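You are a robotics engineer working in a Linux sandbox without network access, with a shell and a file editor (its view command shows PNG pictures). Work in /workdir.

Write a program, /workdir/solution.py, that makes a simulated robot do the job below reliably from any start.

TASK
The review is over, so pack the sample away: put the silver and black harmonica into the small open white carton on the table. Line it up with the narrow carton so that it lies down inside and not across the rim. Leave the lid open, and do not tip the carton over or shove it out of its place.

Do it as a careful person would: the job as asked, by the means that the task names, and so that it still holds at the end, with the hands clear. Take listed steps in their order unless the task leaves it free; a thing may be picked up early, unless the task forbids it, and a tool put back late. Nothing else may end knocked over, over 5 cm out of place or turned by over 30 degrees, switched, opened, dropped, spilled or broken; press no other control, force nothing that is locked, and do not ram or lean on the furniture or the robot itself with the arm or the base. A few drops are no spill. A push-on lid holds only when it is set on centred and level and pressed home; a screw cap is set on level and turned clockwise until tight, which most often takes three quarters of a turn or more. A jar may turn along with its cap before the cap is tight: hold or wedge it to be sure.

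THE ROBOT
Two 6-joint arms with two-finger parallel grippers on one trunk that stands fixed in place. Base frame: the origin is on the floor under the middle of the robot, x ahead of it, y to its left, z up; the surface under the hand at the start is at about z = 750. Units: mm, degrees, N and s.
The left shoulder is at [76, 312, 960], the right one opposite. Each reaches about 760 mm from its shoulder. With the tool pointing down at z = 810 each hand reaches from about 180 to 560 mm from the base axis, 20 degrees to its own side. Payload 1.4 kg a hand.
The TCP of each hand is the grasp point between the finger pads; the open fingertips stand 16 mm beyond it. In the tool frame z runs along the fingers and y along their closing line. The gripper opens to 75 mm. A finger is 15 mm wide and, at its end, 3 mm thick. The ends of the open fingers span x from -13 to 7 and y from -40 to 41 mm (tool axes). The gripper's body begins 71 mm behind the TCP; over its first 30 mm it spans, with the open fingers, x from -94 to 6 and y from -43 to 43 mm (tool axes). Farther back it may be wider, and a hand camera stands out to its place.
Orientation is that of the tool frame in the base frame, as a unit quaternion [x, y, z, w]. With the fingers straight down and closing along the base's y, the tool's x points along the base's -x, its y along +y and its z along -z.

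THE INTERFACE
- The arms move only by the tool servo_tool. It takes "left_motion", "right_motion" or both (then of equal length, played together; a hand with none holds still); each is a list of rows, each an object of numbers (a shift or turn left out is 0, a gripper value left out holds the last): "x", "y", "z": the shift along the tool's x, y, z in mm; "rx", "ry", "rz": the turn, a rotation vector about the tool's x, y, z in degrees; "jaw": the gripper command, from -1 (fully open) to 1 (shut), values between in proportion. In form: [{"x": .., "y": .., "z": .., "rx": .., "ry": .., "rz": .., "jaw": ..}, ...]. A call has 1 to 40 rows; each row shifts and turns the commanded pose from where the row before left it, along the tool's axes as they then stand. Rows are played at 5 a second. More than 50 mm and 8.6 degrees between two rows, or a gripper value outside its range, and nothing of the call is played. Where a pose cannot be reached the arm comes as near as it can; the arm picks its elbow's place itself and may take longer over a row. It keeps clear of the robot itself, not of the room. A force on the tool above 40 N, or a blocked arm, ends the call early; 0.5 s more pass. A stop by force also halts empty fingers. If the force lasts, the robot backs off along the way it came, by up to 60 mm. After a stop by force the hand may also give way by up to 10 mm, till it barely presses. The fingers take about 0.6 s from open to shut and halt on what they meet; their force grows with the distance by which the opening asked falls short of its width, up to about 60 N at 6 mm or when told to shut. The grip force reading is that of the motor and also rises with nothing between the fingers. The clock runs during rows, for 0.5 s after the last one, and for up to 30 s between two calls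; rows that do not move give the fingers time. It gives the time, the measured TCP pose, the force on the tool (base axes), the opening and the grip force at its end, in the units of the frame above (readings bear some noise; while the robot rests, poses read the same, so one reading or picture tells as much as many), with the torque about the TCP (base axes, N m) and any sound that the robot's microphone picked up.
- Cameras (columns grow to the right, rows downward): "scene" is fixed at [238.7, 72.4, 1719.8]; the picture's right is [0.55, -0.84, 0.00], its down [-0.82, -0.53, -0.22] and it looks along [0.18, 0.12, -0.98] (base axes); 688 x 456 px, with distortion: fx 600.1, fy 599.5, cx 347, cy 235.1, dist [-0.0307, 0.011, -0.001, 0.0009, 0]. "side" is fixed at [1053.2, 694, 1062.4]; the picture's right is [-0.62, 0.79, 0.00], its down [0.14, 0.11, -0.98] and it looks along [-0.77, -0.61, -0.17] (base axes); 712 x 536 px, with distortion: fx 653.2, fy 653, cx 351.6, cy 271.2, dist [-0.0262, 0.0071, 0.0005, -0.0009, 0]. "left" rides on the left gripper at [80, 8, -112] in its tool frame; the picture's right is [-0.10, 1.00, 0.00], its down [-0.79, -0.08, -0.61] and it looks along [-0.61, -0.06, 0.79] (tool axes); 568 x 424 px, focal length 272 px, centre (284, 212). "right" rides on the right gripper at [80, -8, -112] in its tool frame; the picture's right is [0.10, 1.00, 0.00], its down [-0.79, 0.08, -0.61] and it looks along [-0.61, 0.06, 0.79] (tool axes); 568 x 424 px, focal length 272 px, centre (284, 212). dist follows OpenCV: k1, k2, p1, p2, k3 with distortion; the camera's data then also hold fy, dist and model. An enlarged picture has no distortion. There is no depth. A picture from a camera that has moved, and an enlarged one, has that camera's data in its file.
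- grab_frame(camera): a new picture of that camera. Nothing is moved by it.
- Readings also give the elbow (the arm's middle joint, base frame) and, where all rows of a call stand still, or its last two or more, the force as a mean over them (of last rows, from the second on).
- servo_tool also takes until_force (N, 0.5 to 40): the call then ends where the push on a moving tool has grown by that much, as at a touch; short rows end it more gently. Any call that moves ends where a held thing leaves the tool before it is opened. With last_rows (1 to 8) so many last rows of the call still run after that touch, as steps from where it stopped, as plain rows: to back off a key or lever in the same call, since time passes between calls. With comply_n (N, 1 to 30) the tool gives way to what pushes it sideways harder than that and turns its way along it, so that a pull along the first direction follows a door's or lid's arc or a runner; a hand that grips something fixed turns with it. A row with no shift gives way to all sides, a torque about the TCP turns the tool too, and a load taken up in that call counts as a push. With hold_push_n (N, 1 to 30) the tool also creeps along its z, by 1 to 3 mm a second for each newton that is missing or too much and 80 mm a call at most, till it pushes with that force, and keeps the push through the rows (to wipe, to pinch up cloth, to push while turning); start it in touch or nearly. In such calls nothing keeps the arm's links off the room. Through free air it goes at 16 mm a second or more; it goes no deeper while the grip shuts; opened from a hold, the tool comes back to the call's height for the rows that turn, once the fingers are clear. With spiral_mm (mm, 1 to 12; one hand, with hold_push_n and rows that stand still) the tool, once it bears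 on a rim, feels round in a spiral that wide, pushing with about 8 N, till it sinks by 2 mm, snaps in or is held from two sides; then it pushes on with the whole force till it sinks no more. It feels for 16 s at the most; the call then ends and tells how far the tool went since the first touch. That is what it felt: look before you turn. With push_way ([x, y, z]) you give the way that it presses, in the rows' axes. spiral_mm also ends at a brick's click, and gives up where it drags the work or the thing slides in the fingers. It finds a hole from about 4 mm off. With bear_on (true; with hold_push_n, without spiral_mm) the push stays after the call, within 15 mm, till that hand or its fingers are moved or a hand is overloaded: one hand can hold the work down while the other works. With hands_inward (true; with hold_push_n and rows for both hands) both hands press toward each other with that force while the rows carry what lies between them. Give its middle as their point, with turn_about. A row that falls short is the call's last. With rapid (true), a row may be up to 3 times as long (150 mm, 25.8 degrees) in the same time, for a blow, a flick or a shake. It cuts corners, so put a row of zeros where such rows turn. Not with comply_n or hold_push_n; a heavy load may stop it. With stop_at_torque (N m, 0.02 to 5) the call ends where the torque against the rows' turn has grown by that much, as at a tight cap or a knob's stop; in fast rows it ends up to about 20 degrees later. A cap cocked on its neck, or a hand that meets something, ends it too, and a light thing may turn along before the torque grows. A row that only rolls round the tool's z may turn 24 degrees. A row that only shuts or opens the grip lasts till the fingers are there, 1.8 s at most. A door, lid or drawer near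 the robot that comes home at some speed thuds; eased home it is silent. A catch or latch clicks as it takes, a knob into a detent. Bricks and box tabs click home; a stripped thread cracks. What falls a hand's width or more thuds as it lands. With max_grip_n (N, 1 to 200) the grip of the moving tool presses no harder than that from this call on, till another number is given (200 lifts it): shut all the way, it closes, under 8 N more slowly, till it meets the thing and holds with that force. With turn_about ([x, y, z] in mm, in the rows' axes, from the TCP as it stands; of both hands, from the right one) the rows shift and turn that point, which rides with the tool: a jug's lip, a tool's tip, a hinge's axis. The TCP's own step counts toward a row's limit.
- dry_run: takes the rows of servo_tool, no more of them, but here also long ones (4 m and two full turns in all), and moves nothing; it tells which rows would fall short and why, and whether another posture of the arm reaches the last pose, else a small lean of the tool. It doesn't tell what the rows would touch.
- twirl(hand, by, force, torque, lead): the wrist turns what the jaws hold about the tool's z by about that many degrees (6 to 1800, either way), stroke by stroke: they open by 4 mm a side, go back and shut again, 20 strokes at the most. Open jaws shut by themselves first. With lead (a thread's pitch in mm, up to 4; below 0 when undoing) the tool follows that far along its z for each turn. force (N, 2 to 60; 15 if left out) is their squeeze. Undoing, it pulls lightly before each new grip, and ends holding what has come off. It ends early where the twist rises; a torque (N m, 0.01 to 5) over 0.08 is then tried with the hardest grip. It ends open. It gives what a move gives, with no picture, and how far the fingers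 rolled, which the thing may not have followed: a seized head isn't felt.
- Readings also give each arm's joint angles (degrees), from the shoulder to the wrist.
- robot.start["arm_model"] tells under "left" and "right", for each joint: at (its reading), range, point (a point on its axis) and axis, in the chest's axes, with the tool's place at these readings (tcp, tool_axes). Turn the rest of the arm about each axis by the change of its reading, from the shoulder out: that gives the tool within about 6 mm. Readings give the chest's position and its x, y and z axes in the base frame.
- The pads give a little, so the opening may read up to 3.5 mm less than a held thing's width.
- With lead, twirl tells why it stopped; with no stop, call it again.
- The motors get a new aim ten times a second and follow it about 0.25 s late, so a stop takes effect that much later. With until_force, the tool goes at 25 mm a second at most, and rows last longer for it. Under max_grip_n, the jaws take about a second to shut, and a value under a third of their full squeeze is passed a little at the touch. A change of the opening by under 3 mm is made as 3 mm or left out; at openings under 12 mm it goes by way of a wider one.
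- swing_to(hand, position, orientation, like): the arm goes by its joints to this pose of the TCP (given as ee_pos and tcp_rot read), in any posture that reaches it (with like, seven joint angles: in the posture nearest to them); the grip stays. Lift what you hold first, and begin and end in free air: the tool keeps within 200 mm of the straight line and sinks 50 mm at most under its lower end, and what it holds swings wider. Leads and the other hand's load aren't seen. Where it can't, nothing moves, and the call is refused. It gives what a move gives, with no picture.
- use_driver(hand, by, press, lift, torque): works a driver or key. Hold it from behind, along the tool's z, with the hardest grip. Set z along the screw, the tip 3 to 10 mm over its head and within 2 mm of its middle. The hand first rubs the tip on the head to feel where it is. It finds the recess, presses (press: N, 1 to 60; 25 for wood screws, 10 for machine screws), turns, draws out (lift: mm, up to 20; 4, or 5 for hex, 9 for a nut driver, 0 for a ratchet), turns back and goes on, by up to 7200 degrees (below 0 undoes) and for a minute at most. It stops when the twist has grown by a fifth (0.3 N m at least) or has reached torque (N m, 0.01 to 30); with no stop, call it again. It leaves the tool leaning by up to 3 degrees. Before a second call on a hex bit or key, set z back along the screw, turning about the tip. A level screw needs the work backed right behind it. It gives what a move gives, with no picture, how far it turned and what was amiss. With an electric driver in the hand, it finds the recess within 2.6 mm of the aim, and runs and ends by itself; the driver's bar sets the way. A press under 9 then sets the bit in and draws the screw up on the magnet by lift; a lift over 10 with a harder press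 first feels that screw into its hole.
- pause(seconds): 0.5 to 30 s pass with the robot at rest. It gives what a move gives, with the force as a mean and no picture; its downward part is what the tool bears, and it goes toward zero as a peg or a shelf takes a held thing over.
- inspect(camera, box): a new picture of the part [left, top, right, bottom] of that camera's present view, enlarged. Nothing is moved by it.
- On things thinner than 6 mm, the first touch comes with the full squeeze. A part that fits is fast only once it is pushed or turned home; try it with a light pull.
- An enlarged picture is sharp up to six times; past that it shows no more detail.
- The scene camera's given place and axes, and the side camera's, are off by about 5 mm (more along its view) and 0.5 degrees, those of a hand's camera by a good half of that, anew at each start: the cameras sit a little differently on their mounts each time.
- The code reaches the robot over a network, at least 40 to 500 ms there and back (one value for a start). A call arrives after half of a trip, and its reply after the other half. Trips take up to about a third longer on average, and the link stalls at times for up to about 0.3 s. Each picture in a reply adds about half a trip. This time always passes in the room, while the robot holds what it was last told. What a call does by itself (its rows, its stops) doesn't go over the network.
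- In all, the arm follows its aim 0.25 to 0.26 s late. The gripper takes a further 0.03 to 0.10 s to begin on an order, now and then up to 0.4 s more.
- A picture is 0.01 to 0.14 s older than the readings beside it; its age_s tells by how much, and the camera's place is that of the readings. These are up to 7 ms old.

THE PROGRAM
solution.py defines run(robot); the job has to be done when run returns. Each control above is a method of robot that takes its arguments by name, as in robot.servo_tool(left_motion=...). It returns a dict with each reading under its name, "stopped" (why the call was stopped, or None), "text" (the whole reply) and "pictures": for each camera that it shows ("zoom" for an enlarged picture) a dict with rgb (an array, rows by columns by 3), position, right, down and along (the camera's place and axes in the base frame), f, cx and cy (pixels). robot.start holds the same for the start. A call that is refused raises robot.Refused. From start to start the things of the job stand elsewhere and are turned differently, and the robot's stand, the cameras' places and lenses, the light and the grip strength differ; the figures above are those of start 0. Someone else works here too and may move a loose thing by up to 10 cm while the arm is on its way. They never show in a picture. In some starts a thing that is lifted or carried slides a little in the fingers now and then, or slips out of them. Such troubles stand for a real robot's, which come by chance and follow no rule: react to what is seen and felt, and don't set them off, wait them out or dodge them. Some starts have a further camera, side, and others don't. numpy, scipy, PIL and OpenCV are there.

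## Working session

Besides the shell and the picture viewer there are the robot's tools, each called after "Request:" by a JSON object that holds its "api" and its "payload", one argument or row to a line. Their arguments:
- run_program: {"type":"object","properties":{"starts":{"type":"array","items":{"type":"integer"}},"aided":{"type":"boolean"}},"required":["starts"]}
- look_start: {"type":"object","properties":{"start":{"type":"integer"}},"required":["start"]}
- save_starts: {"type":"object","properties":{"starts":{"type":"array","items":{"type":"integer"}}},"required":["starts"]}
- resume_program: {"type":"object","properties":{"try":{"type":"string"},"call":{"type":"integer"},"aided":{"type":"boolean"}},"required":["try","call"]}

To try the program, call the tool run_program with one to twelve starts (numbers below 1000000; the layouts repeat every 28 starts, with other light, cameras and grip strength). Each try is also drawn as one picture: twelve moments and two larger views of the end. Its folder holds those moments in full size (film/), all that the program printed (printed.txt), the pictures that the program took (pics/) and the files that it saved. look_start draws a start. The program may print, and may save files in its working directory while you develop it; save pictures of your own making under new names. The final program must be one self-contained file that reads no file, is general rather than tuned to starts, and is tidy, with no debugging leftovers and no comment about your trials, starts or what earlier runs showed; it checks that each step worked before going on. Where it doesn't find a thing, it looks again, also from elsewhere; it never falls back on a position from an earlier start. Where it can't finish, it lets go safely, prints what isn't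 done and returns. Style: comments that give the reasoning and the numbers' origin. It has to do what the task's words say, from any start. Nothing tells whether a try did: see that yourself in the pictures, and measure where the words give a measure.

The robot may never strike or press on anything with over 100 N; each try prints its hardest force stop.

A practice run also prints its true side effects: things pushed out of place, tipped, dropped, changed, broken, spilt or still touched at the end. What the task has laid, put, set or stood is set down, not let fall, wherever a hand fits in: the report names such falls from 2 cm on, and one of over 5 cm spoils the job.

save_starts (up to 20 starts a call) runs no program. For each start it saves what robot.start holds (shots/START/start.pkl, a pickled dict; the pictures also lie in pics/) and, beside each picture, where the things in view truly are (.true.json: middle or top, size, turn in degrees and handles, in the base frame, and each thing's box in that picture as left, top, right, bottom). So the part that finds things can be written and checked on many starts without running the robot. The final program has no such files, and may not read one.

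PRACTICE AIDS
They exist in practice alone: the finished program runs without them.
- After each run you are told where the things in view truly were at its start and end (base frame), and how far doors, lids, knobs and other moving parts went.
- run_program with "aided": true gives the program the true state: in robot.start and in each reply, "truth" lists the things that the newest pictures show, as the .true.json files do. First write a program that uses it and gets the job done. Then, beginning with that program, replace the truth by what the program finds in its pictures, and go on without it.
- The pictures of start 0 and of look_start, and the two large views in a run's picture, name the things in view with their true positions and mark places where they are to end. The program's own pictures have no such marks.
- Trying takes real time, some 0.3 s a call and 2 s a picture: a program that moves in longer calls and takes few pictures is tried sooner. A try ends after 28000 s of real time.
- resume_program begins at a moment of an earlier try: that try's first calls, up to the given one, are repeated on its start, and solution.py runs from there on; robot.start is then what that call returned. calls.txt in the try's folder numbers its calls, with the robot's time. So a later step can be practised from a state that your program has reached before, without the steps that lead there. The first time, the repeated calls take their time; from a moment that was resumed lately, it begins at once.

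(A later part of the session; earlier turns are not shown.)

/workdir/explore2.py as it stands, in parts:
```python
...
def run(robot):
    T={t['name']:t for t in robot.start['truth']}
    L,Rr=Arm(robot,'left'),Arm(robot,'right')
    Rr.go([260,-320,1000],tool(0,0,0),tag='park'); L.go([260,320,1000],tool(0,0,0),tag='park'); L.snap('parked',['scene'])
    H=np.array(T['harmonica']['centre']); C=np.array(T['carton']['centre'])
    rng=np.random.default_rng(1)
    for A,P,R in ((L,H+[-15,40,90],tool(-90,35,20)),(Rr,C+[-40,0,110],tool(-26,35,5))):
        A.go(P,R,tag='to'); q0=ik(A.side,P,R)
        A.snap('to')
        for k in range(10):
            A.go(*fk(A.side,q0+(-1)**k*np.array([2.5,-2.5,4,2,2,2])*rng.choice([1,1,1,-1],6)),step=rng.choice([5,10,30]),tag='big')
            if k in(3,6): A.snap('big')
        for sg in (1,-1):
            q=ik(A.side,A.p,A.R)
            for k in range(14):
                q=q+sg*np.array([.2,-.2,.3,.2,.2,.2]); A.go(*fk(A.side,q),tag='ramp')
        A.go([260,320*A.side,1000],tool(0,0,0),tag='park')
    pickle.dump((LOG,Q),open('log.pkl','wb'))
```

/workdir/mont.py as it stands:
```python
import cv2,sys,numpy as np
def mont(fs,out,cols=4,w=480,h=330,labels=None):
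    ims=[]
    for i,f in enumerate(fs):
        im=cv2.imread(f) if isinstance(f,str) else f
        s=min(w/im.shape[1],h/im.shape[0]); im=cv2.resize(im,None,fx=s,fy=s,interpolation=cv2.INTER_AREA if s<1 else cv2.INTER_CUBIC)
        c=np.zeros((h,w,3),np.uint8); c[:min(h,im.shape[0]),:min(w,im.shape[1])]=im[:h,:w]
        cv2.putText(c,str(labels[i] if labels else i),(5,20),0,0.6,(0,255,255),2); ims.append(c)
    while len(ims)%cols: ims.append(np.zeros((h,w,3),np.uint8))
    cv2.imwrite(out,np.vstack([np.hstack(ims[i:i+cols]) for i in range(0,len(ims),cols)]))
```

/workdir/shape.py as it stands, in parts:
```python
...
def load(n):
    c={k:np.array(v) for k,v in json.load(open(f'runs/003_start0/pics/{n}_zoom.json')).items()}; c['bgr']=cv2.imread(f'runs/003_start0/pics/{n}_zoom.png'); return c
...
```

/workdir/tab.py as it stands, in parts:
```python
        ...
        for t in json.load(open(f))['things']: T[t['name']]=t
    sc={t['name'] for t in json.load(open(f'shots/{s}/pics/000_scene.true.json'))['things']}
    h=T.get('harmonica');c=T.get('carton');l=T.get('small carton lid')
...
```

View /workdir/pics/m0.png

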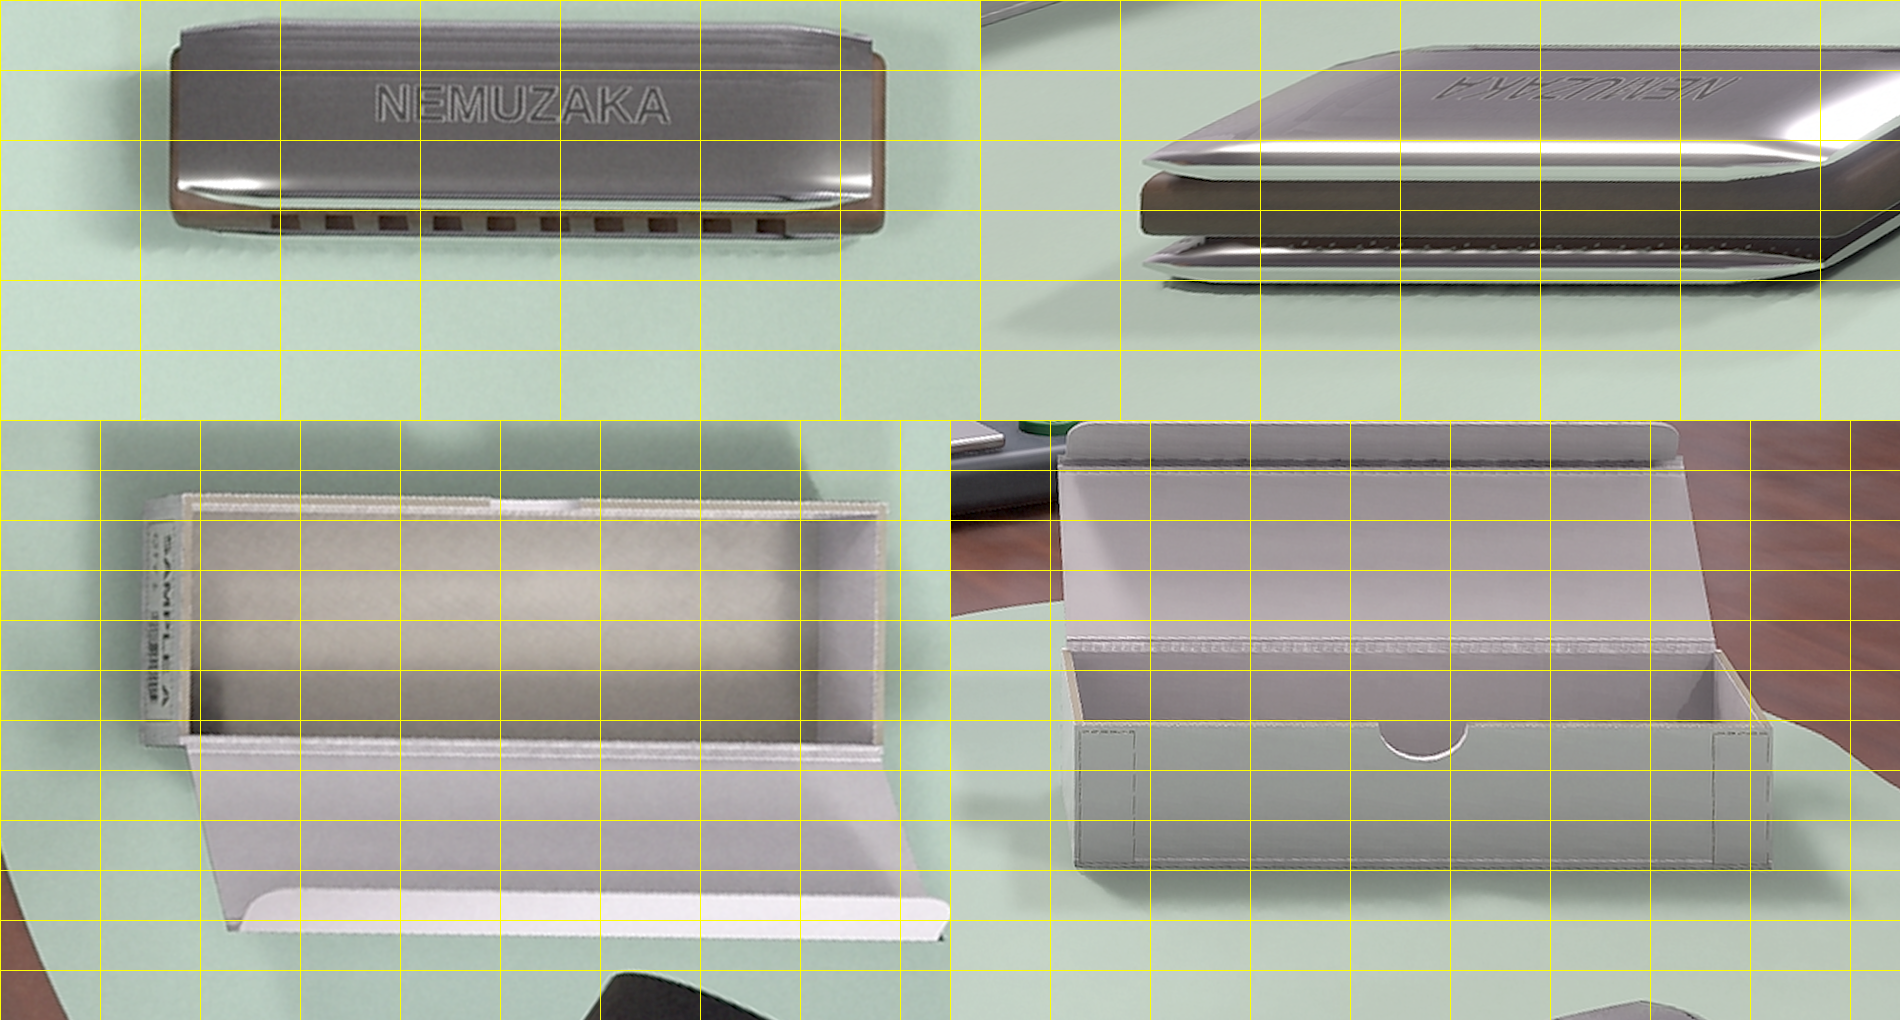

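```bash
cd /workdir; cat > tips.py <<'E'
import pickle,numpy as np,cv2
from scipy.spatial.transform import Rotation as Ro
from mont import mont
np.set_printoptions(precision=2,suppress=True,linewidth=200)
ims=[];S=set()
for s in range(40):
    d=pickle.load(open(f'shots/{s}/start.pkl','rb'))
    for h in('left','right'):
        c=d['pictures'][h]; R=Ro.from_quat(d[h+'_tcp_rot']).as_matrix(); p=np.array(d[h+'_ee_pos'])
        S.add((h,tuple((R.T@(c['position']-p)).round(0)),tuple((R.T@c['along']).round(1)),c['f'],c['rgb'].shape,'dist' in c))
        if h=='right' and s<20:
            im=c['rgb'][150:260,170:400,::-1].copy(); im=cv2.resize((255*(im/255.)**0.6).astype(np.uint8),None,fx=2,fy=2,interpolation=cv2.INTER_CUBIC)
            for y in(-39,39):
                v=p+R@[4,y,16]-c['position']; u=np.array([c['cx']+c['f']*(v@c['right'])/(v@c['along'])-170,c['cy']+c['f']*(v@c['down'])/(v@c['along'])-150])*2
                cv2.circle(im,tuple(u.astype(int).tolist()),3,(0,255,255),-1)
            ims.append(im)
for x in sorted(S): print(x)
print({(d['pictures']['scene'].get('model')) for d in [pickle.load(open(f'shots/{s}/start.pkl','rb')) for s in range(40)]})
mont(ims,'pics/m0.png',cols=4,w=460,h=220)
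E
python3 tips.py | sed 's/np.float64//g'
```

```text
('left', ((78.0), (7.0), (-112.0)), ((-0.6), (-0.1), (0.8)), 272.0, (424, 568, 3), False)
('left', ((79.0), (7.0), (-112.0)), ((-0.6), (-0.1), (0.8)), 272.0, (424, 568, 3), False)
('left', ((79.0), (8.0), (-112.0)), ((-0.6), (-0.1), (0.8)), 272.0, (424, 568, 3), False)
('left', ((79.0), (9.0), (-112.0)), ((-0.6), (-0.1), (0.8)), 272.0, (424, 568, 3), False)
('left', ((80.0), (7.0), (-112.0)), ((-0.6), (-0.1), (0.8)), 272.0, (424, 568, 3), False)
('left', ((80.0), (9.0), (-113.0)), ((-0.6), (-0.1), (0.8)), 272.0, (424, 568, 3), False)
('left', ((80.0), (9.0), (-112.0)), ((-0.6), (-0.1), (0.8)), 272.0, (424, 568, 3), False)
('left', ((81.0), (6.0), (-112.0)), ((-0.6), (-0.1), (0.8)), 272.0, (424, 568, 3), False)
('left', ((81.0), (7.0), (-112.0)), ((-0.6), (-0.1), (0.8)), 272.0, (424, 568, 3), False)
('left', ((81.0), (8.0), (-112.0)), ((-0.6), (-0.1), (0.8)), 272.0, (424, 568, 3), False)
('left', ((81.0), (9.0), (-112.0)), ((-0.6), (-0.1), (0.8)), 272.0, (424, 568, 3), False)
('left', ((82.0), (8.0), (-112.0)), ((-0.6), (-0.1), (0.8)), 272.0, (424, 568, 3), False)
('right', ((78.0), (-8.0), (-111.0)), ((-0.6), (0.1), (0.8)), 272.0, (424, 568, 3), False)
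('right', ((79.0), (-8.0), (-112.0)), ((-0.6), (0.1), (0.8)), 272.0, (424, 568, 3), False)
('right', ((80.0), (-9.0), (-112.0)), ((-0.6), (0.1), (0.8)), 272.0, (424, 568, 3), False)
('right', ((80.0), (-8.0), (-112.0)), ((-0.6), (0.1), (0.8)), 272.0, (424, 568, 3), False)
('right', ((80.0), (-7.0), (-112.0)), ((-0.6), (0.1), (0.8)), 272.0, (424, 568, 3), False)
('right', ((81.0), (-9.0), (-112.0)), ((-0.6), (0.1), (0.8)), 272.0, (424, 568, 3), False)
('right', ((81.0), (-8.0), (-112.0)), ((-0.6), (0.1), (0.8)), 272.0, (424, 568, 3), False)
('right', ((81.0), (-7.0), (-112.0)), ((-0.6), (0.1), (0.8)), 272.0, (424, 568, 3), False)
{'radial'}
```

View /workdir/pics/m0.png

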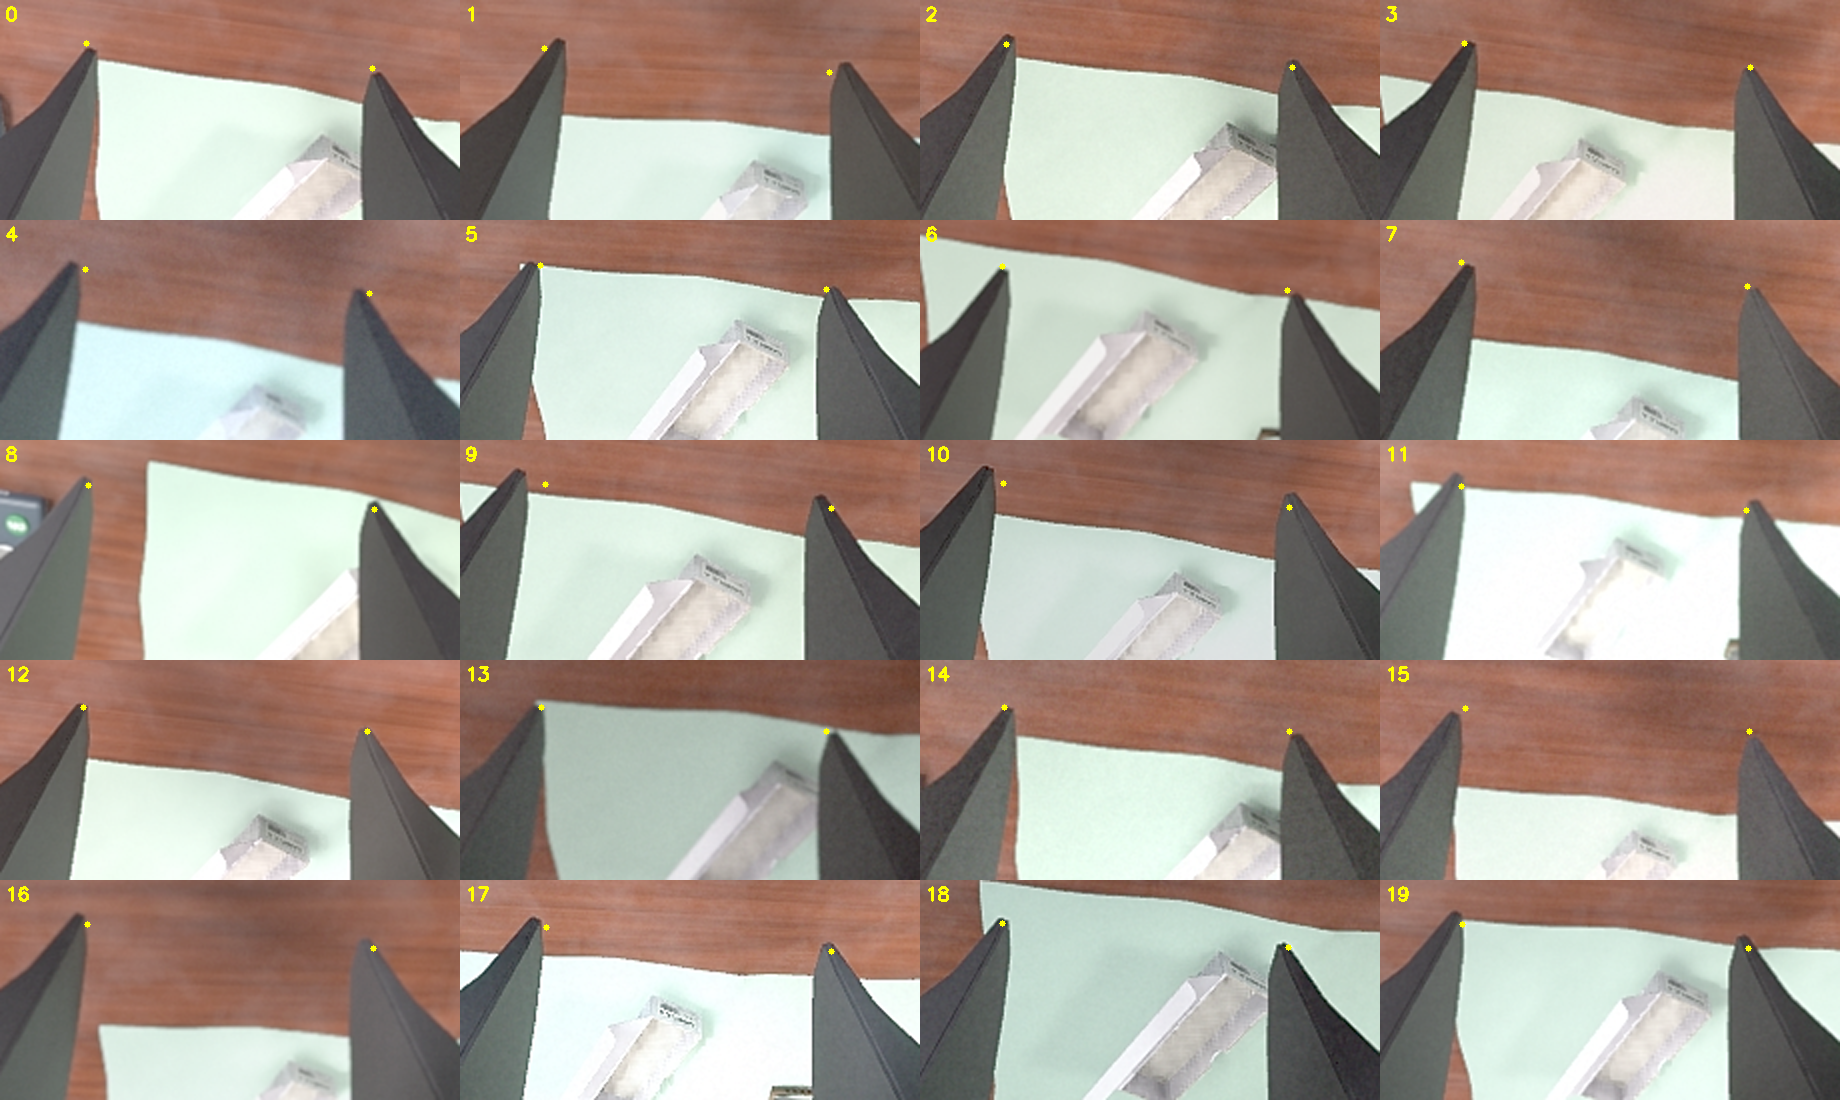

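```bash
mkdir -p /workdir/src; cd /workdir; cat > src/a_base.py <<'E'
"""Pack the harmonica into the open carton.

The scene camera finds both things roughly. A planner then picks the arm and the
lean of the hand that reach both. Near each thing, its outline is fitted to the
hand camera's picture, which gives its pose relative to the fingers whatever the
error of the arm's readings. The harmonica is carried low, lowered between the
walls, and let go with a small opening. A last look from above decides whether
the job is done; if it is not, the job begins anew from what is seen.

Poses are 4 x 4 matrices in the base frame as the arm reads it; mm and degrees.
"""
import itertools

import cv2
import numpy as np
from scipy.spatial import ConvexHull
from scipy.spatial.transform import Rotation

X, Y, Z = np.eye(3)

TABLE_Z = 751.0  # the stated 750 plus the cloth; the hand camera refines it

# The things, as measured in enlarged pictures.
HARMONICA = np.array([102.0, 27.5, 21.0])  # length, width, height
CARTON = np.array([140.0, 50.0, 28.5])     # outside length, width, height
WALL = 1.5
FLOOR = 5.0       # top of the padding in the carton
LID, FLAP = 50.0, 12.0

# The hand, in the tool frame. The fingers are wedges that end in a blunt point.
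FULL_GAP = 75.0
TIP = np.array([2.0, 0.0, 16.0])  # midway between the fingertips


class Setback(Exception):
    """A step did not work out; the job goes on from a new look at the table."""


# ---------------------------------------------------------------- geometry

def turn(axis, degrees):
    """Pose (or array of poses) that turns about an axis through the origin."""
    degrees = np.asarray(degrees, float)
    vectors = np.radians(degrees).reshape(-1, 1) * axis
    pose = np.tile(np.eye(4), degrees.shape + (1, 1))
    pose[..., :3, :3] = Rotation.from_rotvec(vectors).as_matrix().reshape(degrees.shape + (3, 3))
    return pose


def shift(vector):
    """Pose (or array of poses) that only shifts."""
    vector = np.asarray(vector, float)
    pose = np.tile(np.eye(4), vector.shape[:-1] + (1, 1))
    pose[..., :3, 3] = vector
    return pose


def apply(pose, points):
    return points @ np.swapaxes(pose[..., :3, :3], -1, -2) + pose[..., None, :3, 3]


def nudged(pose, steps):
    """The pose after steps of (shift, rotation vector) along its own axes."""
    steps = np.asarray(steps, float)
    change = shift(steps[..., :3])
    change[..., :3, :3] = Rotation.from_rotvec(steps[..., 3:], degrees=True).as_matrix()
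    return pose @ change


def step_between(start, end):
    """The inverse of nudged: the step that leads from one pose to the other."""
    change = np.linalg.inv(start) @ end
    return np.r_[change[:3, 3], Rotation.from_matrix(change[:3, :3]).as_rotvec(degrees=True)]


def on_table(x, y, yaw, height=0.0):
    return shift([x, y, TABLE_Z + height]) @ turn(Z, yaw)


def yaw_of(pose):
    return np.degrees(np.arctan2(pose[1, 0], pose[0, 0]))


def mirrored(*corners):
    """The corners with all their mirror images in the three axis planes."""
    signs = np.array(list(itertools.product((-1, 1), repeat=3)))
    return np.concatenate([signs * corner for corner in corners]).astype(float)

E
cat > src/b_vision.py <<'E'

# ------------------------------------------------------------------ shapes

def along_edges(edges, spacing=3.0):
    """Points along 3D edges, each with the piece of edge that it stands for."""
    points, pieces = [], []
    for a, b in edges:
        count = max(1, round(np.linalg.norm(b - a) / spacing))
        points.append(a + np.outer((np.arange(count) + 0.5) / count, b - a))
        pieces.append(np.tile((b - a) / count, (count, 1)))
    return np.concatenate(points), np.concatenate(pieces)


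class HarmonicaShape:
    """Hull of the comb and the two domed covers; origin in the middle, x along it."""

    corners = mirrored((51, 12.5, 4), (50, 13.5, 4.2), (49, 12.6, 7.4),
                       (38, 13.7, 7.6), (38, 12.3, 9.7), (38, 7, 10.5))
    hull = ConvexHull(corners)

    def outline(self, eye):
        # Only the silhouette is used: the covers mirror, so inner edges wander.
        facing = self.hull.equations @ np.r_[eye, 1] > 0
        edges = [np.delete(self.hull.simplices[face], k)
                 for face in np.flatnonzero(facing)
                 for k, other in enumerate(self.hull.neighbors[face]) if not facing[other]]
        return along_edges(self.corners[np.array(edges)], spacing=2.5)


class CartonShape:
    """Walls, lid and tuck flap; origin under the middle, x along it, hinge at -y."""

    def __init__(self, lid_angle):
        self.lid_angle = lid_angle
        length, width, height = CARTON
        cos, sin = np.cos(np.radians(lid_angle)), np.sin(np.radians(lid_angle))
        corner = np.array([-length / 2, -width / 2, 0])
        hinge = corner + height * Z
        lid, flap = LID * np.array([0, cos, sin]), FLAP * np.array([0, sin, -cos])
        self.lid_line = np.array([hinge, hinge + lid, hinge + lid + flap])[:, 1:]
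        # Each panel is a corner and its two sides. The flap is 3 mm shorter at each end.
        self.panels = np.array([
            (corner, length * X, height * Z), (corner + width * Y, length * X, height * Z),
            (corner, width * Y, height * Z), (corner + length * X, width * Y, height * Z),
            (hinge, length * X, lid), (hinge + lid + 3 * X, (length - 6) * X, flap)])
        edges = []
        for o, u, v in self.panels[:4]:
            edges += [(o, o + u), (o + v, o + u + v)]
        for o, u, v in self.panels[[0, 1, 4]]:
            edges += [(o, o + v), (o + u, o + u + v)]
        edges += [(o + v, o + u + v) for o, u, v in self.panels[4:]]
        self.points, self.pieces = along_edges(edges, spacing=4.0)
        self.corners = np.concatenate([(o, o + u, o + v, o + u + v) for o, u, v in self.panels])

    def outline(self, eye):
        """The edge points that no panel hides from the eye."""
        rays = eye - self.points
        rays /= np.linalg.norm(rays, axis=1, keepdims=True)
        seen = np.ones(len(rays), bool)
        for o, u, v in self.panels:
            normal = np.cross(u, v)
            distance = (o - self.points) @ normal / (rays @ normal + 1e-9)
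            hit = self.points + distance[:, None] * rays - o
            a, b = hit @ u / (u @ u), hit @ v / (v @ v)
            seen &= ~((distance > 0.5) & (abs(a - 0.5) < 0.5) & (abs(b - 0.5) < 0.5))
        # The inner foot of a wall lies under the padding.
        low = self.points[:, 2] < FLOOR
        inward = np.all(abs(self.points[:, :2] + rays[:, :2]) <= CARTON[:2] / 2, axis=1)
        seen &= ~(low & inward)
        return self.points[seen], self.pieces[seen]


HARMONICA_SHAPE = HarmonicaShape()


# ---------------------------------------------------------------- pictures

def sample(image, pixels):
    pixels = np.asarray(pixels, np.float32)
    flat = pixels.reshape(len(pixels), -1, 2)
    values = cv2.remap(image, flat[..., 0], flat[..., 1], cv2.INTER_LINEAR,
                       borderMode=cv2.BORDER_REPLICATE)
    return values.reshape(pixels.shape[:-1] + image.shape[2:])


class Picture:
    """A picture without distortion, with its camera."""

    def __init__(self, data):
        self.eye = np.array(data["position"], float)
        self.axes = np.array([data["right"], data["down"], data["along"]], float)
        self.focal, self.centre = data["f"], np.array([data["cx"], data["cy"]])
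        self.size = np.array(data["rgb"].shape[1::-1])
        self.hidden = np.zeros(data["rgb"].shape[:2], np.uint8)
        # Logarithms make shade and exposure a matter of the first channel alone:
        # brightness, then green against magenta, then red against blue.
        r, g, b = np.moveaxis(np.log(data["rgb"].astype(np.float32) + 10), 2, 0)
        colour = np.dstack([(r + g + b) / 3, g - (r + b) / 2, (r - b) / 2])
        self.colour = cv2.GaussianBlur(colour, (0, 0), 0.9)

    def project(self, points):
        local = (points - self.eye) @ self.axes.T
        return self.centre + self.focal * local[..., :2] / np.maximum(local[..., 2:], 5.0)

    def shows(self, pixels):
        inside = np.all((pixels > 3) & (pixels < self.size - 4), axis=-1)
        return inside & (sample(self.hidden, pixels) == 0)

    def hide(self, corners, margin):
        """Leave a convex body, widened by a margin in pixels, out of all fits."""
        hull = cv2.convexHull(self.project(corners).round().astype(np.int32))
        cv2.fillConvexPoly(self.hidden, hull, 255)
        cv2.polylines(self.hidden, [hull], True, 255, 2 * margin + 1)

    def plain_contrast(self):
        """Colour with brightness played down, so that shadows make weak edges."""
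        return self.colour * np.float32([0.4, 1.0, 1.0])

    def ground_contrast(self, pose):
        """Contrast that is mostly 'unlike the surface round this place or not'.

        It keeps the silhouette of a shiny thing and drops most edges within it.
        """
        angles, radii = np.meshgrid(np.radians(np.arange(0, 360, 4)), np.arange(30, 95, 5))
        ring = np.stack([radii * np.cos(angles), radii * np.sin(angles), 0 * radii], -1)
        pixels = self.project(pose[:3, 3] - HARMONICA[2] / 2 * Z + ring.reshape(-1, 3))
        pixels = pixels[self.shows(pixels)]
        if len(pixels) < 50:
            return self.plain_contrast()
        ground = np.median(sample(self.colour, pixels), axis=0)
        # Shade darkens the ground by up to 0.6 but hardly changes its hue.
        unlike = (((self.colour - ground) / np.float32([0.9, 0.11, 0.11])) ** 2).sum(axis=2)
        return np.dstack([0.3 * np.exp(-unlike), 0.15 * self.plain_contrast()])


# --------------------------------------------------------- fitting a shape

class Fitter:
    """Lays a shape's edges on the edges of a picture."""

    CLEAR_EDGE = 0.025  # contrast per pixel of a plain edge; grain gives about 0.004
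    DIRECTIONS = 12

    def __init__(self, picture, contrast):
        self.picture = picture
        self.dx = cv2.Sobel(contrast, cv2.CV_32F, 1, 0, scale=1 / 8)
        self.dy = cv2.Sobel(contrast, cv2.CV_32F, 0, 1, scale=1 / 8)
        self.rng = np.random.default_rng(0)

    def strength(self, dx, dy, nx, ny):
        """How much more the picture changes across an edge than along it."""
        across = np.sqrt(((dx * nx + dy * ny) ** 2).sum(axis=-1))
        along = np.sqrt(((dx * ny - dy * nx) ** 2).sum(axis=-1))
        return np.maximum(across - along, 0) / self.CLEAR_EDGE

    def edges(self, shape, pose):
        """Visible edge points: in the shape, in the picture, their normals and lengths."""
        points, pieces = shape.outline(np.linalg.solve(pose, np.r_[self.picture.eye, 1])[:3])
        pixels = self.picture.project(apply(pose, points))
        runs = self.picture.project(apply(pose, points + pieces)) - pixels
        lengths = np.linalg.norm(runs, axis=1) + 1e-6
        normals = runs[:, ::-1] * [1, -1] / lengths[:, None]
        seen = self.picture.shows(pixels)
        return points[seen], pixels[seen], normals[seen], np.minimum(lengths[seen], 8.0)

    def profiles(self, pixels, normals, offsets):
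        """Edge strength at offsets across each edge point."""
        lines = pixels[:, None] + offsets[:, None] * normals[:, None]
        nx, ny = normals.T[:, :, None, None]
        strength = self.strength(sample(self.dx, lines), sample(self.dy, lines), nx, ny)
        return strength * self.picture.shows(lines)

    def support(self, shape, pose):
        """The share of the shape's visible edges that the picture has, from 0 to 1."""
        _, pixels, normals, lengths = self.edges(shape, pose)
        if len(pixels) < 15:
            return 0.0
        found = self.profiles(pixels, normals, np.arange(-1.0, 1.5)).max(axis=1)
        return float(np.average(np.minimum(found, 1), weights=lengths))

    def refine(self, shape, pose, guess, spread):
        """Gauss-Newton steps to the nearest edges, held to the guess by its spread."""
        for reach in (8, 6, 5, 4, 3, 3, 2.5):
            points, pixels, normals, lengths = self.edges(shape, pose)
            if len(points) < 15:
                break
            offsets = np.arange(-reach, reach + 0.1, 0.5)
            profiles = self.profiles(pixels, normals, offsets)
            best = (np.sqrt(profiles) * np.exp(-0.5 * (offsets / reach) ** 2)).argmax(axis=1)
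            misses = offsets[best]
            # Errors of the shape are shared by neighbours: 30 px of edge count as one reading.
            trust = np.minimum(profiles[np.arange(len(best)), best], 1) * lengths / 30
            moved = self.picture.project(apply(nudged(pose, 0.1 * np.eye(6)), points))
            slopes = (((moved - pixels) * normals).sum(axis=-1) / 0.1).T
            astray = step_between(guess, pose)
            step = np.zeros(6)
            for _ in range(3):
                weights = trust / (1 + ((misses - slopes @ step) / (0.4 * reach)) ** 2) ** 2
                normal = (slopes.T * weights) @ slopes + np.diag(spread ** -2)
                step = np.linalg.solve(normal, (slopes.T * weights) @ misses - astray / spread ** 2)
            pose = nudged(pose, step)
        return pose

    def candidates(self, shape, guess, spread):
        """Distinct likely poses, from random poses narrowed down in three rounds."""
        points, pixels, normals, lengths = self.edges(shape, guess)
        if len(points) < 15:
            return []
        chosen = self.rng.choice(len(points), 90, p=lengths / lengths.sum())
        points, normals = points[chosen], normals[chosen]
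        angles = np.arange(self.DIRECTIONS) * np.pi / self.DIRECTIONS
        layers = abs(normals @ [np.cos(angles), np.sin(angles)]).argmax(axis=1)
        maps = [np.minimum(self.strength(self.dx, self.dy, np.float32(np.cos(a)), np.float32(np.sin(a))), 1)
                for a in angles]
        steps = self.rng.normal(size=(20000, 6)) * 1.2
        for slack, scatter in ((4, 0.3), (2, 0.12), (1, 0)):
            disc = cv2.getStructuringElement(cv2.MORPH_ELLIPSE, (2 * slack + 1,) * 2)
            wide = np.array([cv2.GaussianBlur(cv2.dilate(m, disc), (0, 0), slack) for m in maps])
            wide[:, self.picture.hidden > 0] = 0.3  # neither for nor against
            pixels = self.picture.project(apply(nudged(guess, steps * spread), points))
            column, row = np.moveaxis(np.clip(pixels, 0, self.picture.size - 1).astype(int), 2, 0)
            merit = wide[layers, row, column].mean(axis=1) - self.oddness(steps)
            order = np.argsort(-merit)[:200]
            steps, pixels = steps[order], pixels[order]
            if scatter:
                steps = np.repeat(steps, 40, axis=0) + self.rng.normal(size=(8000, 6)) * scatter
        kept = []
        for k in range(len(steps)):
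            if all(np.linalg.norm(pixels[k] - pixels[j], axis=1).mean() > 4 for j in kept):
                kept.append(k)
        return list(nudged(guess, steps[kept[:5]] * spread))

    @staticmethod
    def oddness(steps):
        """Price of straying from the guess; steps are in units of its spread."""
        return 0.004 * (steps ** 2).sum(axis=-1)

    def fit(self, shape, guess, spread):
        """Best pose near the guess, and its support.

        spread is the guess's uncertainty: mm along, then degrees about, the shape's axes.
        """
        spread = np.asarray(spread, float)
        poses = [self.refine(shape, pose, guess, spread)
                 for pose in [guess] + self.candidates(shape, guess, spread)]
        pose = max(poses, key=lambda p: self.support(shape, p) - self.oddness(step_between(guess, p) / spread))
        return pose, self.support(shape, pose)


# ------------------------------------------------------- the view from above

def patches(picture, size, height, lighter):
    """Places (x, y, yaw) where an uncoloured oblong differs from all four sides.

    The picture is redrawn as a map of the plane at that height. Best places first.
    """
    cell, half = 2.5, 260  # mm a cell; 650 mm round the middle covers both arms' reach
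    middle = np.array([550.0, 0.0])
    grid = (np.stack(np.meshgrid(*[np.arange(-half, half)] * 2), -1)) * cell
    long, wide = (np.asarray(size) / cell).round().astype(int)
    gap, strip = 2, 3
    found = []
    for yaw in range(0, 180, 6):
        places = middle + grid @ turn(Z, yaw)[:2, :2].T
        pixels = picture.project(np.dstack([places, np.full(grid.shape[:2], TABLE_Z + height)]))
        plan = sample(picture.plain_contrast(), pixels)
        inner = cv2.blur(plan, (long - gap, wide - gap))
        flank, end = cv2.blur(plan, (long, strip)), cv2.blur(plan, (strip, wide))
        sides = [np.roll(flank, sign * (wide // 2 + gap + 1), axis=0) for sign in (-1, 1)]
        sides += [np.roll(end, sign * (long // 2 + gap + 1), axis=1) for sign in (-1, 1)]
        merit = np.min([np.linalg.norm(inner - side, axis=2) for side in sides], axis=0)
        merit *= np.exp(-(inner[..., 1:] ** 2).sum(axis=2) / (2 * 0.13 ** 2))
        brightness = inner[..., 0] - np.mean(sides, axis=0)[..., 0]
        merit *= (brightness > -0.25) if lighter else (brightness < 0.25)
        merit *= picture.shows(pixels) & (places[..., 0] > 250) & (places[..., 0] < 900)
        peaks = (merit == cv2.dilate(merit, np.ones((15, 15)))) & (merit > 0.04)
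        found += [(m, *place, yaw) for m, place in zip(merit[peaks], places[peaks])]
    kept = []
    for _, x, y, yaw in sorted(found, reverse=True):
        if all(np.hypot(x - other[0], y - other[1]) > 35 for other in kept):
            kept.append((x, y, yaw))
    return kept[:5]

E
cat > vis.py <<'E'
import cv2,numpy as np
def load(parts=('a_base','b_vision')):
    g={}; exec(''.join(open(f'/workdir/src/{p}.py').read() for p in parts),g); return g
def undist(c):
    K=np.array([[c['f'],0,c['cx']],[0,c.get('fy',c['f']),c['cy']],[0,0,1]]); K2=K.copy();K2[1,1]=c['f']
    d=dict(c); d['rgb']=cv2.undistort(c['rgb'],K,np.array(c['dist']),None,K2) if 'dist' in c else c['rgb']; return d
def draw(rgb,fit,items,s=2,crop=True,hid=True):
    im=cv2.resize(rgb[:,:,::-1].copy(),None,fx=s,fy=s,interpolation=cv2.INTER_CUBIC); allp=[]
    if hid:
        cs,_=cv2.findContours(cv2.resize(fit.picture.hidden,None,fx=s,fy=s,interpolation=cv2.INTER_NEAREST),cv2.RETR_LIST,cv2.CHAIN_APPROX_SIMPLE); cv2.drawContours(im,cs,-1,(255,128,0),1)
    for shape,pose,col in items:
        _,px,n,l=fit.edges(shape,pose); allp.append(px)
        for p in (px+0.5)*s-0.5: cv2.circle(im,(int(round(p[0]*4)),int(round(p[1]*4))),5,col,-1,cv2.LINE_AA,2)
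    if crop and len(np.concatenate(allp)):
        p=np.concatenate(allp)*s; a=np.maximum(p.min(0)-30*s,0).astype(int); b=(p.max(0)+30*s).astype(int); im=im[a[1]:b[1],a[0]:b[0]]
    return im
E
cat > t_scene.py <<'E'
import pickle,json,time,numpy as np
from vis import *
globals().update(load())
for s in range(40):
    d=pickle.load(open(f'shots/{s}/start.pkl','rb')); T={t['name']:t for t in json.load(open(f'shots/{s}/pics/000_scene.true.json'))['things']}
    p=Picture(undist(d['pictures']['scene'])); t=time.time()
    h=patches(p,HARMONICA[:2],14,False); c=patches(p,(140,88),35,True)
    def rank(l,P,yaw):
        for i,(x,y,a) in enumerate(l):
            if np.hypot(x-P[0],y-P[1])<35: return i,int(x-P[0]),int(y-P[1]),int((a-yaw+90)%180-90)
    print(s,rank(h,T['harmonica']['centre'],-90),len(h),rank(c,np.array(T['carton']['centre'])+[-8,-17,0],-26),len(c),round(time.time()-t,1),end=' | ' if s%2==0 else '\n')
E
python3 t_scene.py
```

```text
0 None 5 None 5 2.9 | 1 None 5 None 5 3.3
2 None 5 None 5 3.5 | 3 (0, -5, -10, 0) 5 None 5 3.4
4 (0, -2, 4, 0) 5 None 5 3.1 | 5 (0, 5, 9, 0) 5 None 5 3.1
6 (1, 0, 17, 0) 5 None 5 3.3 | 7 (0, 0, -12, 0) 5 None 5 3.5
8 None 5 (1, -26, -15, 56) 5 3.7 | 9 None 5 None 5 4.0
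10 None 5 (4, 3, 33, 80) 5 3.8 | 11 None 5 None 5 3.4
12 (4, 16, -3, -6) 5 None 5 3.6 | 13 None 5 None 5 3.6
14 (4, -15, 5, 0) 5 None 5 3.3 | 15 (0, 2, 17, 0) 5 None 5 2.8
16 (3, 10, -2, 0) 5 None 5 2.8 | 17 None 5 None 5 3.1
18 (0, 7, 2, 0) 5 None 5 2.9 | 19 None 5 None 5 3.0
20 (1, 5, 2, 0) 5 None 5 3.0 | 21 None 5 None 5 3.1
22 None 5 None 5 3.1 | 23 None 5 (0, -6, -21, 44) 5 3.2
24 (3, 5, 17, 0) 5 None 5 3.0 | 25 (0, 2, 9, 0) 5 None 5 3.2
26 (4, 0, -5, 0) 5 None 5 3.4 | 27 None 5 None 5 3.5
28 (3, 0, 2, 0) 5 None 5 3.6 | 29 (1, 0, 7, -6) 5 None 5 3.5
30 None 5 None 5 3.7 | 31 (1, 7, -5, 0) 5 None 5 3.6
32 (3, -2, 2, 0) 5 None 5 3.6 | 33 None 5 None 5 3.8
34 (2, 10, 12, 0) 5 None 5 3.8 | 35 None 5 None 5 4.0
36 None 5 None 5 3.8 | 37 None 5 None 5 3.7
38 None 5 None 5 3.9 | 39 (1, 7, 19, 0) 5 None 5 3.8
```

```bash
cd /workdir; cat > t_col.py <<'E'
import pickle,json,time,numpy as np
from vis import *
globals().update(load())
np.set_printoptions(precision=2,suppress=True,linewidth=200)
for s in range(0,40,2):
    d=pickle.load(open(f'shots/{s}/start.pkl','rb')); T={t['name']:t for t in json.load(open(f'shots/{s}/pics/000_scene.true.json'))['things']}
    p=Picture(undist(d['pictures']['scene'])); H=np.array(T['harmonica']['centre'])
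    def med(P): 
        g=np.array([[a,b,0] for a in(-4,0,4) for b in(-4,0,4)]); return np.median(sample(p.colour,p.project(P+g)),axis=0)
    def box(n):
        b=T[n]['box']; return p.colour[(b[1]+b[3])//2-2:(b[1]+b[3])//2+3,(b[0]+b[2])//2-2:(b[0]+b[2])//2+3].reshape(-1,3).mean(0)
    print(s,'cloth',med(H+[80,0,-10]),med(H+[-80,0,-10]),'wood',med(H+[-190,-60,-10]),'harm',box('harmonica'),'cart',box('carton'),'lid',box('small carton lid'))
E
python3 t_col.py
```

```text
0 cloth [ 5.25  0.12 -0.02] [ 5.27  0.12 -0.02] wood [ 4.18 -0.17  0.37] harm [ 4.39 -0.02  0.01] cart [ 5.1  -0.    0.06] lid [ 5.01 -0.04  0.  ]
2 cloth [ 5.2   0.14 -0.01] [ 5.27  0.13 -0.01] wood [ 4.02 -0.15  0.38] harm [4.56 0.   0.03] cart [4.99 0.02 0.07] lid [ 4.66 -0.05  0.01]
4 cloth [5.23 0.12 0.02] [5.19 0.13 0.02] wood [ 4.12 -0.15  0.34] harm [ 4.48 -0.01  0.06] cart [5.02 0.01 0.1 ] lid [ 5.01 -0.04  0.04]
6 cloth [5.43 0.09 0.06] [5.39 0.1  0.06] wood [ 4.29 -0.17  0.44] harm [ 4.69 -0.03  0.11] cart [ 5.27 -0.01  0.13] lid [ 5.19 -0.05  0.08]
8 cloth [ 5.42  0.14 -0.  ] [ 5.45  0.13 -0.01] wood [ 4.32 -0.13  0.38] harm [4.45 0.02 0.02] cart [5.3  0.03 0.07] lid [ 4.83 -0.    0.02]
10 cloth [ 5.52  0.08 -0.02] [ 5.48  0.1  -0.02] wood [ 4.4  -0.17  0.39] harm [ 4.64 -0.    0.04] cart [ 5.39 -0.    0.05] lid [ 5.33 -0.03  0.  ]
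12 cloth [ 5.16  0.12 -0.02] [ 5.15  0.12 -0.02] wood [ 4.07 -0.16  0.35] harm [ 4.4  -0.01  0.04] cart [4.98 0.   0.06] lid [ 4.84 -0.05  0.01]
14 cloth [ 5.39  0.11 -0.01] [ 5.44  0.1  -0.01] wood [ 4.14 -0.16  0.41] harm [ 4.48 -0.    0.05] cart [ 5.21 -0.    0.06] lid [ 4.87 -0.05  0.02]
16 cloth [ 5.14  0.12 -0.02] [ 5.09  0.12 -0.01] wood [ 3.88 -0.15  0.35] harm [ 4.29 -0.01  0.03] cart [5.   0.   0.06] lid [ 4.76 -0.05  0.01]
18 cloth [ 5.15  0.12 -0.01] [ 5.15  0.11 -0.01] wood [ 4.01 -0.17  0.34] harm [ 4.48 -0.02  0.02] cart [ 4.94 -0.    0.07] lid [ 4.97 -0.05  0.01]
20 cloth [ 5.23  0.15 -0.01] [ 5.19  0.15 -0.01] wood [ 3.95 -0.13  0.38] harm [4.5  0.03 0.04] cart [5.15 0.03 0.07] lid [ 4.87 -0.01  0.02]
22 cloth [ 5.17  0.12 -0.03] [ 4.08 -0.02  0.02] wood [ 3.94 -0.15  0.3 ] harm [ 4.29 -0.01  0.04] cart [4.98 0.   0.05] lid [ 4.58 -0.05  0.01]
24 cloth [ 5.07  0.13 -0.04] [ 5.11  0.12 -0.03] wood [ 4.04 -0.14  0.31] harm [ 4.52 -0.    0.02] cart [4.81 0.   0.05] lid [ 4.9  -0.04 -0.01]
26 cloth [ 5.37  0.13 -0.  ] [5.32 0.15 0.01] wood [ 3.29 -0.02  0.02] harm [4.42 0.01 0.05] cart [5.29 0.03 0.07] lid [ 5.16 -0.01  0.02]
28 cloth [ 5.3   0.13 -0.04] [ 5.22  0.13 -0.03] wood [ 3.62 -0.03 -0.03] harm [ 4.37 -0.   -0.02] cart [5.17 0.01 0.03] lid [ 4.7  -0.05 -0.05]
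30 cloth [5.26 0.13 0.02] [5.32 0.13 0.01] wood [ 4.16 -0.15  0.45] harm [ 4.32 -0.    0.06] cart [5.15 0.01 0.1 ] lid [ 3.22 -0.03  0.04]
32 cloth [ 5.12  0.11 -0.  ] [5.04 0.11 0.01] wood [ 3.82 -0.18  0.35] harm [ 4.36 -0.03  0.04] cart [ 4.96 -0.01  0.07] lid [ 4.71 -0.07  0.02]
34 cloth [ 5.36  0.12 -0.02] [ 5.33  0.12 -0.02] wood [ 4.29 -0.17  0.32] harm [ 4.86 -0.    0.02] cart [5.1  0.   0.06] lid [ 5.12 -0.04  0.01]
36 cloth [ 5.05  0.13 -0.03] [ 5.12  0.12 -0.04] wood [ 4.15 -0.13  0.21] harm [ 4.36 -0.   -0.  ] cart [4.95 0.01 0.04] lid [ 4.86 -0.04 -0.02]
38 cloth [ 5.41  0.12 -0.03] [ 5.44  0.11 -0.02] wood [ 4.34 -0.16  0.41] harm [ 4.61 -0.    0.06] cart [5.36 0.01 0.05] lid [ 5.23 -0.03  0.01]
```

```bash
cd /workdir; python3 - <<'E'
s=open('src/b_vision.py').read()
i=s.index('def patches(')
s=s[:i]+'''def patches(picture, size, height, brightness):
    """Places (x, y, yaw) where an uncoloured oblong lies on the coloured table, best first.

    Harmonica and carton are grey or white; the cloth is green (0.12 in the second
    colour channel) and the wood red (0.35 in the third). brightness is the range of
    the oblong's log brightness against the cloth's.
    """
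    light, green, red = np.moveaxis(picture.colour, 2, 0)
    cloth = (green > 0.05) & (light > np.median(light))
    cloth_light, cloth_green = (np.median(light[cloth]), np.median(green[cloth])) if cloth.any() else (5.2, 0.12)
    ground = np.clip(np.maximum((green - cloth_green + 0.085) / 0.05, (red - 0.15) / 0.08), 0, 1)
    layers = np.dstack([ground, light - cloth_light]).astype(np.float32)

    # For each yaw the picture is redrawn as a turned map of the plane at that height.
    cell, middle = 2.5, np.array([550.0, 0.0])
    grid = np.stack(np.meshgrid(*[np.arange(-240, 240)] * 2), -1) * cell
    long, wide = (np.asarray(size) / cell).round().astype(int)
    gap, strip = 3, 3
    found = []
    for yaw in range(0, 180, 6):
        places = middle + grid @ turn(Z, yaw)[:2, :2].T
        pixels = picture.project(np.dstack([places, np.full(grid.shape[:2], TABLE_Z + height)]))
        plan = sample(layers, pixels)
        inner = cv2.blur(plan, (long, wide))
        flank, end = cv2.blur(plan[..., 0], (long, strip)), cv2.blur(plan[..., 0], (strip, wide))
        sides = [np.roll(flank, sign * (wide // 2 + gap), axis=0) for sign in (-1, 1)]
        sides += [np.roll(end, sign * (long // 2 + gap), axis=1) for sign in (-1, 1)]
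        # One side may be lost, where the thing lies against another.
        merit = (1 - inner[..., 0]) ** 2 * np.mean(sides, axis=0) ** 2
        merit *= (inner[..., 1] > brightness[0]) & (inner[..., 1] < brightness[1])
        merit *= picture.shows(pixels) & (places[..., 0] > 250)
        peaks = (merit == cv2.dilate(merit, np.ones((15, 15)))) & (merit > 0.2)
        found += [(m, *place, yaw) for m, place in zip(merit[peaks], places[peaks])]
    kept = []
    for _, x, y, yaw in sorted(found, reverse=True):
        if all(np.hypot(x - other[0], y - other[1]) > 35 for other in kept):
            kept.append((x, y, yaw))
    return kept[:4]

'''
s=s.replace("np.float32([0.9, 0.11, 0.11])","np.float32([0.9, 0.075, 0.09])").replace("np.float32([0.4, 1.0, 1.0])","np.float32([0.35, 1.2, 0.8])")
open('src/b_vision.py','w').write(s)
t=open('t_scene.py').read().replace("14,False","14,(-1.8,-0.15)").replace("35,True","35,(-0.8,0.4)")
open('t_scene.py','w').write(t)
E
python3 t_scene.py
```

```text
0 (0, 15, -5, 0) 4 (0, 5, -2, 2) 4 1.6 | 1 (0, 5, -2, 0) 4 (0, 0, 4, 2) 4 1.5
2 (0, -2, -2, 0) 4 (0, -4, -1, 2) 4 1.5 | 3 (0, -5, -12, 0) 4 (0, -7, -7, 2) 4 1.6
4 (0, -2, -5, 0) 4 (0, -6, -3, 2) 4 1.6 | 5 (0, 5, -2, 0) 4 (0, 0, -2, 2) 3 1.6
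6 (0, 0, 12, 0) 4 (0, -5, 16, 2) 4 1.5 | 7 (0, 2, -12, 0) 4 (0, -1, -7, 2) 4 1.5
8 (0, 7, -12, 0) 4 (0, 5, 7, 26) 1 1.5 | 9 (0, 5, -2, 0) 4 (0, -3, 1, 2) 4 1.5
10 (0, 5, 2, 0) 4 None 4 1.4 | 11 (0, -2, -10, 0) 4 (0, -3, -2, 2) 4 1.4
12 (0, 15, -5, 0) 4 (0, 10, -5, 2) 4 1.4 | 13 (0, 2, 4, 0) 4 (0, -3, 8, 2) 4 1.4
14 (0, -12, 2, 0) 4 (0, -18, 13, -4) 4 1.4 | 15 (0, 2, 2, 0) 4 (0, -3, -4, 2) 4 1.4
16 (0, 10, -5, 0) 4 (0, 8, -2, 2) 4 1.4 | 17 (0, -10, -7, 0) 4 (1, -16, -11, 8) 4 1.4
18 (0, 7, -7, 0) 4 (0, 4, -9, 2) 4 1.4 | 19 (0, 0, -2, 0) 4 (0, -1, -1, -4) 4 1.4
20 (0, 2, 0, 0) 4 (0, 0, 5, 2) 4 1.4 | 21 (0, 5, -5, 0) 4 (0, 0, -3, 2) 4 1.3
22 (0, 7, 2, 0) 4 (0, 3, 5, 2) 4 1.3 | 23 (2, -2, -10, 0) 4 (0, -10, -1, 2) 4 1.4
24 (0, 5, 2, 0) 4 (0, -1, -6, 2) 4 1.4 | 25 (0, 5, -2, 0) 4 (0, 1, 0, 2) 4 1.3
26 (0, 2, -7, 0) 4 (0, 0, -3, 2) 4 1.3 | 27 (0, -5, 0, 0) 4 (0, -7, 6, 2) 4 1.3
28 (0, 2, 0, 0) 4 (0, -1, 5, 2) 4 1.3 | 29 (0, 2, 0, 0) 4 (0, -1, 8, 2) 4 1.3
30 (0, 7, 10, 0) 4 (0, 2, 9, 2) 4 1.4 | 31 (0, 7, -5, 0) 4 (0, 5, -2, 2) 4 1.4
32 (0, -2, -2, 0) 4 (0, -6, 2, 2) 4 1.4 | 33 (0, -2, 9, 0) 4 (0, -8, 15, 2) 4 1.4
34 (0, 7, -2, 0) 4 (0, 1, -11, 2) 4 1.4 | 35 (0, 0, -5, 0) 4 (0, -3, -4, 2) 4 1.4
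36 (0, 2, -7, 0) 4 (0, 1, -6, -4) 4 1.4 | 37 (0, 0, 0, 0) 4 (0, -9, 7, 2) 1 1.3
38 None 4 (0, 0, 8, 2) 4 1.3 | 39 (0, 7, 2, 0) 4 (0, 1, -4, 2) 4 1.3
```

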